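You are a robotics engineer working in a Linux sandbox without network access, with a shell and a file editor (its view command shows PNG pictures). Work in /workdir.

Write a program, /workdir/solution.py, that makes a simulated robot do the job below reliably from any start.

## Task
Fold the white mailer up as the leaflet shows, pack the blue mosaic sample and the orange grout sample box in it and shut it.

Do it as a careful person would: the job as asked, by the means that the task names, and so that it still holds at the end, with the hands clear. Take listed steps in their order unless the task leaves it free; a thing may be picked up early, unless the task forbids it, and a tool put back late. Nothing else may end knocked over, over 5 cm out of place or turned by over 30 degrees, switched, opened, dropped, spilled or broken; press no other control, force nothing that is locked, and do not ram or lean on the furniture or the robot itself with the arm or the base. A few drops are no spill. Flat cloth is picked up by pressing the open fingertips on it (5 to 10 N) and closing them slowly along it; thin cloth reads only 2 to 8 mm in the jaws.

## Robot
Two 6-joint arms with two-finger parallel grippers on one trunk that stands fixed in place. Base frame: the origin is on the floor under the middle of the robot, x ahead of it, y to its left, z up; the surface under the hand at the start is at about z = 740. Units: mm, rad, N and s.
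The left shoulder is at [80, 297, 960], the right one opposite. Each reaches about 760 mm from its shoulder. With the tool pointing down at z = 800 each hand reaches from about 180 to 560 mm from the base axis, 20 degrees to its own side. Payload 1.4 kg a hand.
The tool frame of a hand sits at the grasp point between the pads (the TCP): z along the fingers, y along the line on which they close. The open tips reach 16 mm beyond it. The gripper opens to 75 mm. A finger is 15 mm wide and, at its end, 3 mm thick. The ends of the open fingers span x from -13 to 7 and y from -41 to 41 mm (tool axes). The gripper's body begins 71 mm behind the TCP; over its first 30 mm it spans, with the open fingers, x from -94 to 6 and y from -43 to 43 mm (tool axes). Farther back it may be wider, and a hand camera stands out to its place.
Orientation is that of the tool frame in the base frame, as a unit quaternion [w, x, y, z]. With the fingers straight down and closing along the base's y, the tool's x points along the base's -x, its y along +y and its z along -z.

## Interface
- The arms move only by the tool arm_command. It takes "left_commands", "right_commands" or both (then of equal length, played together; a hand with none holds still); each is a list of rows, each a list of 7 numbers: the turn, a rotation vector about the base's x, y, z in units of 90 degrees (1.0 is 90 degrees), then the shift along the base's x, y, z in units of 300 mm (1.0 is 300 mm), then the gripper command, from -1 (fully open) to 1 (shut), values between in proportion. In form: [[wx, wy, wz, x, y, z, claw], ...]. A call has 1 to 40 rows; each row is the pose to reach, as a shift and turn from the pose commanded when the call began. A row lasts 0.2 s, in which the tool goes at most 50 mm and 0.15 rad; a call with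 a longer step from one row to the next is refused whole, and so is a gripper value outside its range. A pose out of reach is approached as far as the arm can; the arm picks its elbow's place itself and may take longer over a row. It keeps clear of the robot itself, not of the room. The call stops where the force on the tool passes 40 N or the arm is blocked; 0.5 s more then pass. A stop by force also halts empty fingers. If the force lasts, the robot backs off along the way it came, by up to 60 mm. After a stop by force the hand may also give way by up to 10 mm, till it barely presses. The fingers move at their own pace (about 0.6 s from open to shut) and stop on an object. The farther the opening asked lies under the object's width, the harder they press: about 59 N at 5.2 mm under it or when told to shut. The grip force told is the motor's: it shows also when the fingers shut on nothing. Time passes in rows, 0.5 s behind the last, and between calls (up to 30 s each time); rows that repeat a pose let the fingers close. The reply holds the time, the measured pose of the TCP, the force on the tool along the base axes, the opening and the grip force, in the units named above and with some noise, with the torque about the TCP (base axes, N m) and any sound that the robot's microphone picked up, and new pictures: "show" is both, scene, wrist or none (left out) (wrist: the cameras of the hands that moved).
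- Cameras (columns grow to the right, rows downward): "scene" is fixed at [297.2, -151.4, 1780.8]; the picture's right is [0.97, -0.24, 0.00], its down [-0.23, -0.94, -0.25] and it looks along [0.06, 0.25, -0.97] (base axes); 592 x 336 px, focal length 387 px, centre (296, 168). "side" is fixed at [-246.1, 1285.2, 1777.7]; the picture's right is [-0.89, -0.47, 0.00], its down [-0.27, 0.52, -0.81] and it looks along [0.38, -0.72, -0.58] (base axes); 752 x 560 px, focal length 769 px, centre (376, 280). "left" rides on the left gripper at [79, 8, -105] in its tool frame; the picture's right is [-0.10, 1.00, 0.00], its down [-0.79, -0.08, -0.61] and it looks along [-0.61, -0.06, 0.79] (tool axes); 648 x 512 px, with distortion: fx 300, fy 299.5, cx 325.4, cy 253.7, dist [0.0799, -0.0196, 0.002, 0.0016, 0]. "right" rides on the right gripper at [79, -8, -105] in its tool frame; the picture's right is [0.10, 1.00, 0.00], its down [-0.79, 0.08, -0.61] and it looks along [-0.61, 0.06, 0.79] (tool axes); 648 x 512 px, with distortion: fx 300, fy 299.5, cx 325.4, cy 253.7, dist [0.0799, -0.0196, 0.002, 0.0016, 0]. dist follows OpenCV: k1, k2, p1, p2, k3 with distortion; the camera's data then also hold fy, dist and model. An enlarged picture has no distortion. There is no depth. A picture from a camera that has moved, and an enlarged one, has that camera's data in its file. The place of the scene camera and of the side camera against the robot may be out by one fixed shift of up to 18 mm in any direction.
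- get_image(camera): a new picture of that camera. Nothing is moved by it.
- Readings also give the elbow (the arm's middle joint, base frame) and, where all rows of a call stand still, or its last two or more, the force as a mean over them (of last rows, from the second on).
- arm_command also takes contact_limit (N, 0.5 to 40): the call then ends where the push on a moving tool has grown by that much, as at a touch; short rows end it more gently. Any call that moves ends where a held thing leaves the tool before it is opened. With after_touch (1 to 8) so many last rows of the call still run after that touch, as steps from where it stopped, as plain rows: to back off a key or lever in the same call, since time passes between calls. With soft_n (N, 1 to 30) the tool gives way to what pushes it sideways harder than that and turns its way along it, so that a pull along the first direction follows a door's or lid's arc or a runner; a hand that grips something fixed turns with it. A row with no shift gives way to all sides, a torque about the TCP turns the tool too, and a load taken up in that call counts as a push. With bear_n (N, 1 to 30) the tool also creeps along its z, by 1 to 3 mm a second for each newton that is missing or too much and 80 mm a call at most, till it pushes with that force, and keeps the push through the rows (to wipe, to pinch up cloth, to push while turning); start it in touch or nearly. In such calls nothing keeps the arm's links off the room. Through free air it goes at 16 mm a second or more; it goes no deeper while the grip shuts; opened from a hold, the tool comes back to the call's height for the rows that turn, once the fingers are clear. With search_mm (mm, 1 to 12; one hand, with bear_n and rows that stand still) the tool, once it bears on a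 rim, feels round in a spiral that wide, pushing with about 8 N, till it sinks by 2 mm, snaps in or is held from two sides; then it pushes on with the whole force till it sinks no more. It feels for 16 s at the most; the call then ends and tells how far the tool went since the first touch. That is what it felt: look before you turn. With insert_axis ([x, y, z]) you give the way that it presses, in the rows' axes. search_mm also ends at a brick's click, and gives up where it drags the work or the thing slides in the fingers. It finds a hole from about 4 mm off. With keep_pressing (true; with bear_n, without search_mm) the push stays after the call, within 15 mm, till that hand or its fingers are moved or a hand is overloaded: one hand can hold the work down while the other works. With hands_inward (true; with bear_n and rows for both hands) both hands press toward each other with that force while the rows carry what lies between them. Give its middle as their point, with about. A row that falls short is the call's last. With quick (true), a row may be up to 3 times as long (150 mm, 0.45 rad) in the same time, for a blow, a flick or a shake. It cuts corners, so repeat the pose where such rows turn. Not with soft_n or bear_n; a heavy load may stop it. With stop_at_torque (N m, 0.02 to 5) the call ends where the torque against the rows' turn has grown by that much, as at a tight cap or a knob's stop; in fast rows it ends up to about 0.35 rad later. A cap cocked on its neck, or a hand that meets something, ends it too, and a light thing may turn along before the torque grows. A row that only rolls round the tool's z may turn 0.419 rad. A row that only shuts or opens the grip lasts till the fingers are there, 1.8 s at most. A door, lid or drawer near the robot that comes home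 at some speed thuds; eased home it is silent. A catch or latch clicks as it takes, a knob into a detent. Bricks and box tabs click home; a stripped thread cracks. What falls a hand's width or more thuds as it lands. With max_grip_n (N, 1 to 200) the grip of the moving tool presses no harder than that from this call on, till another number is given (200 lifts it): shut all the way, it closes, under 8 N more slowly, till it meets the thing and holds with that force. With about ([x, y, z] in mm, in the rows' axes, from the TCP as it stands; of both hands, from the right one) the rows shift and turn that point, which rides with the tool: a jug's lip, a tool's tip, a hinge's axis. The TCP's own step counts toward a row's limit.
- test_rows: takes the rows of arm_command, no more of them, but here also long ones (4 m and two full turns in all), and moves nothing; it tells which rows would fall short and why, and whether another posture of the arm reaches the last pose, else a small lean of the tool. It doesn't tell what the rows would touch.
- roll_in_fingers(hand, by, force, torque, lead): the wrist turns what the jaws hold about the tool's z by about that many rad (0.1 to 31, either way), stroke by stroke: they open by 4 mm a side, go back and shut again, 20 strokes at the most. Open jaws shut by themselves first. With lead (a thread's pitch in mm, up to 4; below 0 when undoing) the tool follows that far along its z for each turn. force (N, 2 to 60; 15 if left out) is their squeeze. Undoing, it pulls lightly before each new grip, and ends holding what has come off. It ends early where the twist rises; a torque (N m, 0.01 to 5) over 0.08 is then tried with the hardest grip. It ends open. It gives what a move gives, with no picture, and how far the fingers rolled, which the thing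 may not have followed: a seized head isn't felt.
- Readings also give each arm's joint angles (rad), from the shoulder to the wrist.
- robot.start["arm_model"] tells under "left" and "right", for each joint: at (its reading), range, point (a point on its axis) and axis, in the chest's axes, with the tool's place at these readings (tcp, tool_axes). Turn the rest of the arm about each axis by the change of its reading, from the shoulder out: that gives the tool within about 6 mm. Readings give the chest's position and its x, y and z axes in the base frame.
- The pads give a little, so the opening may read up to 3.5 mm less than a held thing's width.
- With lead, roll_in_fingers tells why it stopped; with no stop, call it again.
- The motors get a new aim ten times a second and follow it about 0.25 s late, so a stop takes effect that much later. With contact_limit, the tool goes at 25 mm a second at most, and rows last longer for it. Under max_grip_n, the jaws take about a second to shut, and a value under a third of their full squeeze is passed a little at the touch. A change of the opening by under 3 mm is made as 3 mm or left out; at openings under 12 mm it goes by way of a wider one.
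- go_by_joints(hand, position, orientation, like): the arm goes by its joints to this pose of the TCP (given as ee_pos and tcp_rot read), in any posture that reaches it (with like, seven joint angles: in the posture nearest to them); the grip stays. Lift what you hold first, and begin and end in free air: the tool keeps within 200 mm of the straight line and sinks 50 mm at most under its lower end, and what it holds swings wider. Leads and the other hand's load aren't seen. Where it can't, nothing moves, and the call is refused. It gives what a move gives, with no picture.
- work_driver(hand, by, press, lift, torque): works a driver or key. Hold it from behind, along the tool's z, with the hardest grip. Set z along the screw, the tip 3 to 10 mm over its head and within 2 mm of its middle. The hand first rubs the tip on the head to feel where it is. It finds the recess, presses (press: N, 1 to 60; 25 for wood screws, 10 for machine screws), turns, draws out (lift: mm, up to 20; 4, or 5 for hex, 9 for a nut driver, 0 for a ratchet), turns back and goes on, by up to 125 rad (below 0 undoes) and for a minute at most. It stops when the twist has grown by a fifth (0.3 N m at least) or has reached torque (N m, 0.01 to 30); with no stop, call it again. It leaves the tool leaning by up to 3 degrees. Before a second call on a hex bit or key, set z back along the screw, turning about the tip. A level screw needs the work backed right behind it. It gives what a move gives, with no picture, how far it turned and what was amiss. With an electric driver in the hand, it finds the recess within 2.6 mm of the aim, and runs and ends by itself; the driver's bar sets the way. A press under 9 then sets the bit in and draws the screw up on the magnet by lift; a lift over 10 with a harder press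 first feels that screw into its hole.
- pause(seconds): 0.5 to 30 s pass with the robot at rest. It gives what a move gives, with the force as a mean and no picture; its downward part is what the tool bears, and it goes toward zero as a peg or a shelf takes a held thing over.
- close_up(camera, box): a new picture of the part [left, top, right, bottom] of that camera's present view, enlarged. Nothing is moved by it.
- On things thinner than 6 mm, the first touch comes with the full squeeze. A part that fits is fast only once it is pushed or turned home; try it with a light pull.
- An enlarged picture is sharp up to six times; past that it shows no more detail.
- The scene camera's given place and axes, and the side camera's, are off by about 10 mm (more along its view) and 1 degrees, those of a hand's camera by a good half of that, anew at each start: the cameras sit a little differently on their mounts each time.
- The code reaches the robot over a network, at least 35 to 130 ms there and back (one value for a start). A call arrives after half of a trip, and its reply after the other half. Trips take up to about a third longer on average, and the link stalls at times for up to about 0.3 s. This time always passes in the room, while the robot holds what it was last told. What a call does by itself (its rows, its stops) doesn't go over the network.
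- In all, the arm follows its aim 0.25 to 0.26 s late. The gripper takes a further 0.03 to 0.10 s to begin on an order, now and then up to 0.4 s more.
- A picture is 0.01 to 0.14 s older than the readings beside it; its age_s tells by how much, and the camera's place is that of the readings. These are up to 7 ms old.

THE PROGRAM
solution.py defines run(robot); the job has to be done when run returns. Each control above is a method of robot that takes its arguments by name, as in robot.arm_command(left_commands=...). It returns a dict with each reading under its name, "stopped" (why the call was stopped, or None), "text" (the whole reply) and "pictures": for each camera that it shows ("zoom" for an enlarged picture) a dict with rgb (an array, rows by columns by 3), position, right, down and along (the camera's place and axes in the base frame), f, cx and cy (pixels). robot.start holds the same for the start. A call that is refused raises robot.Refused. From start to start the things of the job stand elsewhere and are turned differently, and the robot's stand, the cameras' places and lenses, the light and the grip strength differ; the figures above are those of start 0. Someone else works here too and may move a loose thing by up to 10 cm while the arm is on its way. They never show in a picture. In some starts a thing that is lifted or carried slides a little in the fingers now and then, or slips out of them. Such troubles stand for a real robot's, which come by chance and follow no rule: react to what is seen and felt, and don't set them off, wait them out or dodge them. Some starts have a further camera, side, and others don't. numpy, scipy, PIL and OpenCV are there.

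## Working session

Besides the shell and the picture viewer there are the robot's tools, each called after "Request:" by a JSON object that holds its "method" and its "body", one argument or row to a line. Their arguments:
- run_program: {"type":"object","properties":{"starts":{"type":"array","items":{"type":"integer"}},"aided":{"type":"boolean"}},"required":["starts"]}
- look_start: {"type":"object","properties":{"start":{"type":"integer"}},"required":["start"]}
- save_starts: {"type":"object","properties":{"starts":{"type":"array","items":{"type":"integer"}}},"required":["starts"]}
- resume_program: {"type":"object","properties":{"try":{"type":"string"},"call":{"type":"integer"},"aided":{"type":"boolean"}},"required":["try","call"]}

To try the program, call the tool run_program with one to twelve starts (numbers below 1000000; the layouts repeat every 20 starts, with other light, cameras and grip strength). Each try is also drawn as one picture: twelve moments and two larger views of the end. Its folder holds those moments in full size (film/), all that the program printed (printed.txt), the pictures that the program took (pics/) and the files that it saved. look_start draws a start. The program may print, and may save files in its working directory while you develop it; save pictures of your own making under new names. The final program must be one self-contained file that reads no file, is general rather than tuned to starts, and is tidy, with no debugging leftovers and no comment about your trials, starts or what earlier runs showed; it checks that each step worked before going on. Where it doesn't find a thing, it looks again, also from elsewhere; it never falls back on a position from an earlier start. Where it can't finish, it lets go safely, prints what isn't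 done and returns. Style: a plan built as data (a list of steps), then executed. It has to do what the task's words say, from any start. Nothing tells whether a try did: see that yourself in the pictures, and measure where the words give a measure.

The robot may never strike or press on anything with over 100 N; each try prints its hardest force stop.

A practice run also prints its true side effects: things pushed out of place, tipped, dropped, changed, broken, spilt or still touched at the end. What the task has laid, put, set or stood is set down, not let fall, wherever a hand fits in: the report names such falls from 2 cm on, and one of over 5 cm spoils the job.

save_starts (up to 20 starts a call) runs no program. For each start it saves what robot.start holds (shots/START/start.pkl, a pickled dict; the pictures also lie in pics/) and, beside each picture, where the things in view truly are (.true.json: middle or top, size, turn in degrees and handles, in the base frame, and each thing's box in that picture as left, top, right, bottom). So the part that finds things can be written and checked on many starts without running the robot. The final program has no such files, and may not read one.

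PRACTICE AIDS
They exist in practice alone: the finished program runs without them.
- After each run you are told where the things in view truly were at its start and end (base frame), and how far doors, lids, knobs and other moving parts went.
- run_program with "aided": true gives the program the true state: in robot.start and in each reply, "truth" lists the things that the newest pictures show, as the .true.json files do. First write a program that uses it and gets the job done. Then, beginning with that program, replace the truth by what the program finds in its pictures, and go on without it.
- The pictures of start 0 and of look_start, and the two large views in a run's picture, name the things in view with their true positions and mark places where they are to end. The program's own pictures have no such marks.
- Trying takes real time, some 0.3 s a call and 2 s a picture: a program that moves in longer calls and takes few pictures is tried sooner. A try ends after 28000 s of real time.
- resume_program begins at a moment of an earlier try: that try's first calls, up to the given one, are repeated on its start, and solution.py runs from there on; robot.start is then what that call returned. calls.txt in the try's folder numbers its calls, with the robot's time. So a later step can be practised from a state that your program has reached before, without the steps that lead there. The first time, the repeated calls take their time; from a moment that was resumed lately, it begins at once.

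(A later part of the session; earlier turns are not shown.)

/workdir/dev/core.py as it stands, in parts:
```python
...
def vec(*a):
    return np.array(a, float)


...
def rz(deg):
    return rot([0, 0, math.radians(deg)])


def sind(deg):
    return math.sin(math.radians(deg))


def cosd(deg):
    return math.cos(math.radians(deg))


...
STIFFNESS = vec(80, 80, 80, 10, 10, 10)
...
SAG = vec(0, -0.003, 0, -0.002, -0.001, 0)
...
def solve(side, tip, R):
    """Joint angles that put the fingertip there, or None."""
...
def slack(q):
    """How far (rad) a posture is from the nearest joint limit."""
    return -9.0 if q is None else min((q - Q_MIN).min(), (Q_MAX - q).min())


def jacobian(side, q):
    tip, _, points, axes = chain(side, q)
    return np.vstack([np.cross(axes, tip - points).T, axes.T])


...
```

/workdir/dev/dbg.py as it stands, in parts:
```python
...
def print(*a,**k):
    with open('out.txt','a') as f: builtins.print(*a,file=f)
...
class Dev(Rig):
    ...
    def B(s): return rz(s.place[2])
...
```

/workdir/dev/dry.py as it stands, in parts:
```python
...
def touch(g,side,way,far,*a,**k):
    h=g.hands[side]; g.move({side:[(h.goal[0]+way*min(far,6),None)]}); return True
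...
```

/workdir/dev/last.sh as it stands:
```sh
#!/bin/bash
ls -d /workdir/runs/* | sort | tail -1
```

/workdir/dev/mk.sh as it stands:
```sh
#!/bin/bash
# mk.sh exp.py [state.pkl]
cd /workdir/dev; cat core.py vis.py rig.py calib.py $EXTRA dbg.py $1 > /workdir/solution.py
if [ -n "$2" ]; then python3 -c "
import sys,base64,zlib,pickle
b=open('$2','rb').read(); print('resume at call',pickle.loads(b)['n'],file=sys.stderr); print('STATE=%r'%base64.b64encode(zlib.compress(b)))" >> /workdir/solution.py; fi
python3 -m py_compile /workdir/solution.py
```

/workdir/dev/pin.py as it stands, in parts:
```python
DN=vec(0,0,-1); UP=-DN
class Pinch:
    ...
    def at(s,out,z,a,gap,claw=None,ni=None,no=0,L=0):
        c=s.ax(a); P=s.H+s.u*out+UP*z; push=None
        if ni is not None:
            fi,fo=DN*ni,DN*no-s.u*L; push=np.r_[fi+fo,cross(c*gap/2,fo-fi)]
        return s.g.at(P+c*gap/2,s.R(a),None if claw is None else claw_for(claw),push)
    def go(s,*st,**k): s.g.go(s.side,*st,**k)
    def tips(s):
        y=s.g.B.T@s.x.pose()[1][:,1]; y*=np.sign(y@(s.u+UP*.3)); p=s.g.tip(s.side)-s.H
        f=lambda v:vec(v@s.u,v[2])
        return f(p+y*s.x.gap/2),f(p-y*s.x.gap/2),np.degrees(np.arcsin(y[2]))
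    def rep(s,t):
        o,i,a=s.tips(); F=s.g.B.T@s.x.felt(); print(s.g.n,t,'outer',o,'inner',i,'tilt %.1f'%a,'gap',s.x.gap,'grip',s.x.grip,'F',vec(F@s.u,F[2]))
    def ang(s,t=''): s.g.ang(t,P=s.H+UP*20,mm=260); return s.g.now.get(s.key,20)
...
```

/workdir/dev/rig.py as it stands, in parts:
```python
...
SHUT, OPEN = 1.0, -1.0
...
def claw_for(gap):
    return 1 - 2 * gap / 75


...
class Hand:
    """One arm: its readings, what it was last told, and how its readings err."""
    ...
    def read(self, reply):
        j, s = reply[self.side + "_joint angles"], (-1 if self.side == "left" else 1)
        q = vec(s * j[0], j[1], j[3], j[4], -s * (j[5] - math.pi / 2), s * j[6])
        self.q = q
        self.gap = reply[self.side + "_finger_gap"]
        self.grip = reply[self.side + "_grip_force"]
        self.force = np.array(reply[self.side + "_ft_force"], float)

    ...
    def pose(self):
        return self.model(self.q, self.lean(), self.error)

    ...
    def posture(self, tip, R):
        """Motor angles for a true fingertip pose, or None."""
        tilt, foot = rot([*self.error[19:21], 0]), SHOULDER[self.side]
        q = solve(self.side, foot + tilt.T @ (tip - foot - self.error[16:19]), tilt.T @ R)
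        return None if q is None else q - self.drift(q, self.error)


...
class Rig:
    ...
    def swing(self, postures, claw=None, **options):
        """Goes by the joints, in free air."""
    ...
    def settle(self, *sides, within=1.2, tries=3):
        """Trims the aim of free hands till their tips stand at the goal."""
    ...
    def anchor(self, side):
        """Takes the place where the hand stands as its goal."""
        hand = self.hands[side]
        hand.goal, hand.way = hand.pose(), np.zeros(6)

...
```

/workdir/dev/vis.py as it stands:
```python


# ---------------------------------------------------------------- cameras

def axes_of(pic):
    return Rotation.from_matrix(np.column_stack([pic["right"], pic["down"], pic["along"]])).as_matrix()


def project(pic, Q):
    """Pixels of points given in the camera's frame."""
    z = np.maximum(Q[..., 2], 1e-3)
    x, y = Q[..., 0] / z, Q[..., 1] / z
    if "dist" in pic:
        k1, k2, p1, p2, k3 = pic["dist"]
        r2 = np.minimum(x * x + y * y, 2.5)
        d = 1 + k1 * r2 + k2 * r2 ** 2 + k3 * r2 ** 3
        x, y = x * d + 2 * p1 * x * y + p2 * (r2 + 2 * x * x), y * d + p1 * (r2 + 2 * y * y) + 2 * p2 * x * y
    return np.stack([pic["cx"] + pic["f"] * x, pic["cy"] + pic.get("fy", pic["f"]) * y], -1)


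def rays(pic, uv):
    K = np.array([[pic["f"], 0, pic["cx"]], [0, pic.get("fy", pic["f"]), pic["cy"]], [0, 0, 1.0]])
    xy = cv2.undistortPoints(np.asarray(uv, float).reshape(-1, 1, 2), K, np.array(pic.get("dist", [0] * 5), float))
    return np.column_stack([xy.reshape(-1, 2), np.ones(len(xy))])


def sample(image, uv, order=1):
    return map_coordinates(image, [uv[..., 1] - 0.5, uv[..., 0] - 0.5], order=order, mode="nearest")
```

```bash
cd /workdir/dev; cat > wr.py <<'E'
# wr.py run state hand : wrench at the tip (box frame) from lag, and as reported
import sys,pickle,numpy as np
src=''.join(open('/workdir/dev/'+f).read() for f in('core.py','vis.py','rig.py')); exec(src); np.set_printoptions(precision=2,suppress=True,linewidth=200)
d=pickle.load(open(sys.argv[2],'rb')); L=pickle.load(open(sys.argv[1]+'/log.pkl','rb')); s=sys.argv[3]
h=Hand.__new__(Hand); h.__dict__.update(d['hands'][s]); O=vec(*d['place'][:2],740); B=rz(d['place'][2])
for e in L:
    h.q,h.aim,F,T=e[s]; W=np.linalg.solve(jacobian(s,h.q).T,STIFFNESS*(h.aim-h.q-SAG)*1000)
    print(e['n'],(B.T@(h.pose()[0]-O)).round(1),'F',(B.T@W[:3]).round(1),'T',B.T@W[3:]/1000,'rep',(B.T@F).round(1),B.T@np.array(T))
E
python3 wr.py ../runs/040_start3 ../runs/040_start3/state_c.pkl left;  python3 wr.py ../runs/038_start3 ../runs/038_start3/state_c.pkl left | tail -8
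```

```text
106 [-50.5 131.    4.9] F [ 9.3 -2.7 -9.4] T [1.   2.51 0.57] rep [-1.2  2.2  6.7] [-0.26 -0.22 -0.18]
108 [-50.8 131.4   5.9] F [ 7.2 -0.9 -9.2] T [0.53 1.95 0.28] rep [-3.   1.6  8.5] [-0.34 -0.19 -0.06]
110 [-50.7 132.1   6.8] F [ 7.5 -1.  -9.3] T [0.48 2.07 0.26] rep [-3.7 -1.4  8.8] [ 0.15 -0.28  0.  ]
112 [-50.8 132.2   8. ] F [ 11.6  -1.9 -10.3] T [0.71 3.15 0.31] rep [-4.   0.4  9.4] [-0.01 -0.26 -0.11]
114 [-50.7 132.2   9.4] F [ 15.9  -3.1 -11.6] T [0.97 4.16 0.39] rep [-3.4 -0.8  9. ] [ 0.06 -0.26 -0.03]
116 [-50.7 132.4  11.1] F [ 14.8  -3.  -11.9] T [0.85 3.71 0.33] rep [-3.9 -1.1  7.6] [ 0.18 -0.33 -0.01]
118 [-51.2 131.1   5.1] F [-6.2 -0.5 -2. ] T [-0.01 -1.4  -0.02] rep [ 1.6 -0.8  2.8] [ 0.1  -0.04 -0.05]
120 [-73.6 134.2   3.5] F [ 3.7 -4.  -2.7] T [1.   1.08 0.34] rep [-1.4  0.6  0.3] [-0.03 -0.07 -0.04]
122 [-57.  130.3   4.5] F [ 9.7 -2.6 -6.6] T [0.99 2.52 0.43] rep [-3.   0.4  2.9] [ 0.07 -0.1  -0.05]
123 [-56.5 131.   10.9] F [ 16.   -3.7 -12.1] T [0.95 3.99 0.21] rep [-3.7  1.6  9.1] [ 0.14 -0.32  0.06]
125 [-56.6 130.1   5. ] F [-4.8  0.1 -3.6] T [-0.1  -1.29 -0.08] rep [ 1.1 -1.7  4.5] [0.23 0.01 0.  ]
127 [-76.8 131.8   3.9] F [ 6.2 -2.5 -4. ] T [0.83 1.54 0.45] rep [-1.7 -0.2  1. ] [ 0.01 -0.05 -0.02]
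129 [-63.5 128.9   4.4] F [ 5.4 -3.1 -6.2] T [0.95 1.36 0.4 ] rep [-1.9  0.5  3.8] [-0.06 -0.05 -0.06]
130 [-62.6 129.   10.3] F [ 10.9  -2.2 -10.5] T [0.52 2.74 0.13] rep [-4.5  1.3  8.1] [ 0.18 -0.28  0.05]
134 [-62.8 128.3   4.8] F [-2.1 -3.1 -4.2] T [ 0.69 -0.51  0.19] rep [ 2.3 -1.3  2.1] [0.09 0.06 0.  ]
136 [-79.6 126.7   3.5] F [ 4.5 -5.3 -3.2] T [1.4  1.34 0.42] rep [-1.8  0.4  1.1] [ 0.01 -0.04 -0.04]
65 [-95.8 127.    3.4] F [-0.1  1.3 -8.2] T [ 0.15 -0.38  0.02] rep [-0.3 -2.2  7. ] [-0.03  0.29  0.01]
67 [-98.3 126.    3.2] F [ 0.3 -1.3 -0.1] T [ 0.13  0.42 -0.02] rep [ 2.  -0.5  1.6] [-0.05 -0.03  0.03]
69 [-98.9 126.2   7. ] F [ 5.3 -1.2 -8.4] T [0.46 1.95 0.18] rep [-1.7 -0.3  7.7] [-0.16 -0.45 -0.01]
71 [-98.2 126.5  12. ] F [ 7.5 -1.2 -7.5] T [0.44 2.54 0.22] rep [-3.2 -0.3  6.2] [-0.07 -0.43 -0.03]
73 [-95.  126.   17.1] F [ 7.  -1.  -7.2] T [0.33 2.3  0.18] rep [-3.6  0.2  5.2] [-0.02 -0.31  0.04]
75 [-92.4 127.   21.8] F [ 3.7 -0.5 -6.4] T [0.12 1.28 0.1 ] rep [-3.3  0.2  4.7] [-0.06 -0.26 -0.05]
77 [-88.8 126.2  25. ] F [15.9 -1.9 -8.5] T [0.47 3.88 0.41] rep [-4.7  0.5  5. ] [ 0.02 -0.18 -0.03]
79 [-89.5 127.4  31.4] F [ 3.2 -1.   2.3] T [ 0.09  0.06 -0.  ] rep [-0.1  0.3 -1.6] [-0.03  0.05  0.01]
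```

```bash
cd /workdir/dev
cat > e20.py <<'E'
def exp(g):
    x=g.hands['left']
    P=Pinch(g,'left',(-64,120,0),(-1,0,0),53,0,-1,'FW'); A=-2.5; c=66
    if slack(x.posture(*P.at(-3,70,A,c)[:2]))<0.3: P.flip=1
    g.swing({'left':x.posture(*P.at(-3,70,A,c)[:2])},claw_for(c))
    for N,grip in ((5,7),(8,15)):
        P.go(P.at(-4,12,A,c,claw=c,ni=0)); g.settle('left'); g.touch('left',DN,15,4); P.rep('touch')
        o,z=P.tips()[1]
        P.go(P.at(o,z,A,c,ni=N)); P.rep('press')
        P.go(g.at(None,claw=claw_for(45)),rest=5,max_grip_n=grip); P.rep('close'); P.ang()
        if x.gap>52: break
        g.anchor('left'); P.go(P.at(3,12,A,c,claw=c,ni=0)); g.ang(adopt=True)
    P.go(g.at(None,claw=SHUT),rest=3,max_grip_n=45); P.rep('grip'); P.ang()
    o,z=P.tips()[1]
    for a in range(5,46,10):
        d=a-A; P.go(P.at(o*cosd(d),z+o*sind(d),a,x.gap,ni=12,no=-6),turn=2.5); P.rep('a%d'%a); P.ang()
E
./mk.sh "pin.py e20.py" ../runs/007_start3/state_cal.pkl; python3 dry.py
```

```text
dry ok 0.1sresume at call 20
```

Request:
{"method": "resume_program", "body": {
  "try": "007_start3",
  "call": 20,
  "aided": true
}}

```text
start 3: the program ran to its end; ended at 108 s after 45 calls; force stops 0; side effects: sample mailer left side is still touched; picture: runs/041_start3/film.png
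truly, at the start (base frame, mm): white mailer middle [397.0, 145.0, 741.0], turned -91.0 degrees; blue mosaic sample middle [439.0, -185.0, 760.0], turned -83.0 degrees; white mailer inside top [401.0, 145.0, 743.0], turned -91.0 degrees; orange grout sample box middle [528.0, -176.0, 761.0], turned -88.0 degrees; white mailer front wall middle [302.0, 147.0, 741.0], turned to 0.0 degrees (shut 90.0, open 0.0); white mailer left front ear middle [305.0, 275.0, 741.0], turned to -0.0 degrees (shut 90.0, open 0.0); white mailer left outer wall middle [400.0, 280.0, 741.0], turned to 0.0 degrees (shut 90.0, open 0.0); white mailer left wall top middle [400.0, 314.0, 741.0], turned to 0.0 degrees (shut 90.0, open 0.0); white mailer back wall middle [493.0, 143.0, 741.0], turned to -0.0 degrees (shut 90.0, open 0.0); white mailer left back ear middle [494.0, 271.0, 741.0], turned to 0.0 degrees (shut 90.0, open 0.0); white mailer right front ear middle [300.0, 18.0, 741.0], turned to -0.0 degrees (shut 90.0, open 0.0); white mailer left inner wall middle [401.0, 349.0, 741.0], turned to 0.0 degrees (shut 90.0, open 0.0); white mailer right outer wall middle [394.0, 10.0, 741.0], turned to 0.0 degrees (shut 90.0, open 0.0); blue work shorts middle [514.0, -368.0, 772.0], its own corners (two of the hem, then the upper outer ends) [[554.0, -320.0, 741.0], [444.0, -340.0, 741.0], [427.0, -317.0, 766.0], [557.0, -277.0, 745.0]], the middle of its top edge [429.0, -360.0, 785.0], 20% lying open; white mailer right wall top middle [393.0, -25.0, 741.0], turned to 0.0 degrees (shut 90.0, open 0.0); white mailer right back ear middle [489.0, 14.0, 741.0], turned to 0.0 degrees (shut 90.0, open 0.0)
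truly, at the end (base frame, mm): white mailer middle [408.0, 144.0, 742.0], turned -93.0 degrees; blue mosaic sample middle [439.0, -185.0, 760.0], turned -83.0 degrees; white mailer inside top [412.0, 143.0, 743.0], turned -93.0 degrees; orange grout sample box middle [528.0, -176.0, 761.0], turned -88.0 degrees; white mailer left front ear middle [321.0, 277.0, 742.0], turned to 0.0 degrees (shut 90.0, open 0.0); white mailer left outer wall middle [415.0, 278.0, 742.0], turned to -0.0 degrees (shut 90.0, open 0.0); white mailer left wall top middle [417.0, 313.0, 742.0], turned to 0.0 degrees (shut 90.0, open 0.0); white mailer left inner wall middle [419.0, 347.0, 742.0], turned to -0.0 degrees (shut 90.0, open 0.0); white mailer front wall middle [313.0, 149.0, 742.0], turned to 0.0 degrees (shut 90.0, open 0.0); white mailer left back ear middle [509.0, 267.0, 742.0], turned to 0.0 degrees (shut 90.0, open 0.0); white mailer back wall middle [504.0, 138.0, 742.0], turned to -0.0 degrees (shut 90.0, open 0.0); white mailer left lid wing middle [605.0, 249.0, 742.0], turned to 0.0 degrees (shut 90.0, open 0.0); white mailer right front ear middle [307.0, 20.0, 742.0], turned to 0.0 degrees (shut 90.0, open 0.0); white mailer right outer wall middle [401.0, 9.0, 742.0], turned to 0.0 degrees (shut 90.0, open 0.0); white mailer lid middle [597.0, 133.0, 741.0], turned to 0.0 degrees (shut 90.0, open 0.0); white mailer right back ear middle [495.0, 10.0, 742.0], turned to 0.0 degrees (shut 90.0, open 0.0)
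truly, parts that move: white mailer front wall turns from 90 (shut) to 0 (open) degrees: 0 at the start, 0 to 0.4 on the way, 0 at the end; white mailer left front ear turns from 90 (shut) to 0 (open) degrees: -0 at the start, -0 to -0 on the way, 0 at the end; white mailer left outer wall turns from 90 (shut) to 0 (open) degrees: 0 at the start, 0 to 0 on the way, -0 at the end; white mailer left wall top turns from 90 (shut) to 0 (open) degrees: 0 at the start, 0 to 0 on the way, 0 at the end; white mailer back wall turns from 90 (shut) to 0 (open) degrees: -0 at the start, -0 to -0 on the way, -0 at the end; white mailer left back ear turns from 90 (shut) to 0 (open) degrees: 0 at the start, 0 to 0 on the way, 0 at the end; white mailer right front ear turns from 90 (shut) to 0 (open) degrees: -0 at the start, -0 to -0 on the way, 0 at the end; white mailer left inner wall turns from 90 (shut) to 0 (open) degrees: 0 at the start, 0 to 0 on the way, -0 at the end
```

```bash
cd /workdir; cat $(dev/last.sh)/out.txt
```

```text
32 touch outer [58.7  1.5] inner [-7.1  5.2] tilt -3.2 gap 65.9 grip 0.0 F [-1.2 -7.6]
33 press outer [59.4  1.5] inner [-6.5  4.4] tilt -2.6 gap 65.9 grip 0.0 F [ 1.  -5.9]
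34 close outer [53.1  3.4] inner [6.9 4.7] tilt -1.7 gap 46.2 grip 1.2 F [ 0.2 -3.9]
35  box (array([ 5., -1., -1.]), 742.0, 0) 
37  box (array([0., 0., 0.]), 742.0, 0) 
48 touch outer [61.5  1.5] inner [-4.6  4.7] tilt -2.8 gap 66.2 grip 0.2 F [-1.2 -4.8]
49 press outer [62.   1.5] inner [-4.1  4.2] tilt -2.3 gap 66.2 grip 0.0 F [ 1.1 -7.8]
50 close outer [55.8  3.4] inner [8.3 4.7] tilt -1.6 gap 47.5 grip 1.4 F [ 0.2 -5.1]
51  box (array([ 3., -1., -1.]), 742.0, 0) 
53  box (array([0., 0., 0.]), 742.0, 0) 
54 grip outer [48.2 10.4] inner [24.7 11.7] tilt -3.2 gap 23.5 grip 0.2 F [0.2 1.8]
55  box (array([0., 0., 0.]), 742.0, 0) 
56 a5 outer [47.9  8.2] inner [47.9  8.2] tilt 7.4 gap 0.0 grip 45.6 F [ 0.4 -0.5]
57  box (array([0., 0., 0.]), 742.0, 0) 
58 a15 outer [20.   8.6] inner [20.   8.6] tilt 13.9 gap 0.0 grip 45.6 F [ 0.6 -0.3]
59  box (array([0., 0., 0.]), 742.0, 0) 
60 a25 outer [11.1  8. ] inner [11.1  8. ] tilt 22.3 gap 0.0 grip 45.2 F [ 0.6 -0.6]
61  box (array([0., 0., 0.]), 742.0, 0) 
62 a35 outer [3.8 6.1] inner [3.8 6.1] tilt 30.6 gap 0.0 grip 45.3 F [0.5 0. ]
63  box (array([0., 0., 0.]), 742.0, 0) 
64 a45 outer [-0.2  4.8] inner [-0.2  4.8] tilt 39.6 gap 0.0 grip 45.2 F [ 0.5 -0.4]
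65  box (array([0., 0., 0.]), 742.0, 0) 
```

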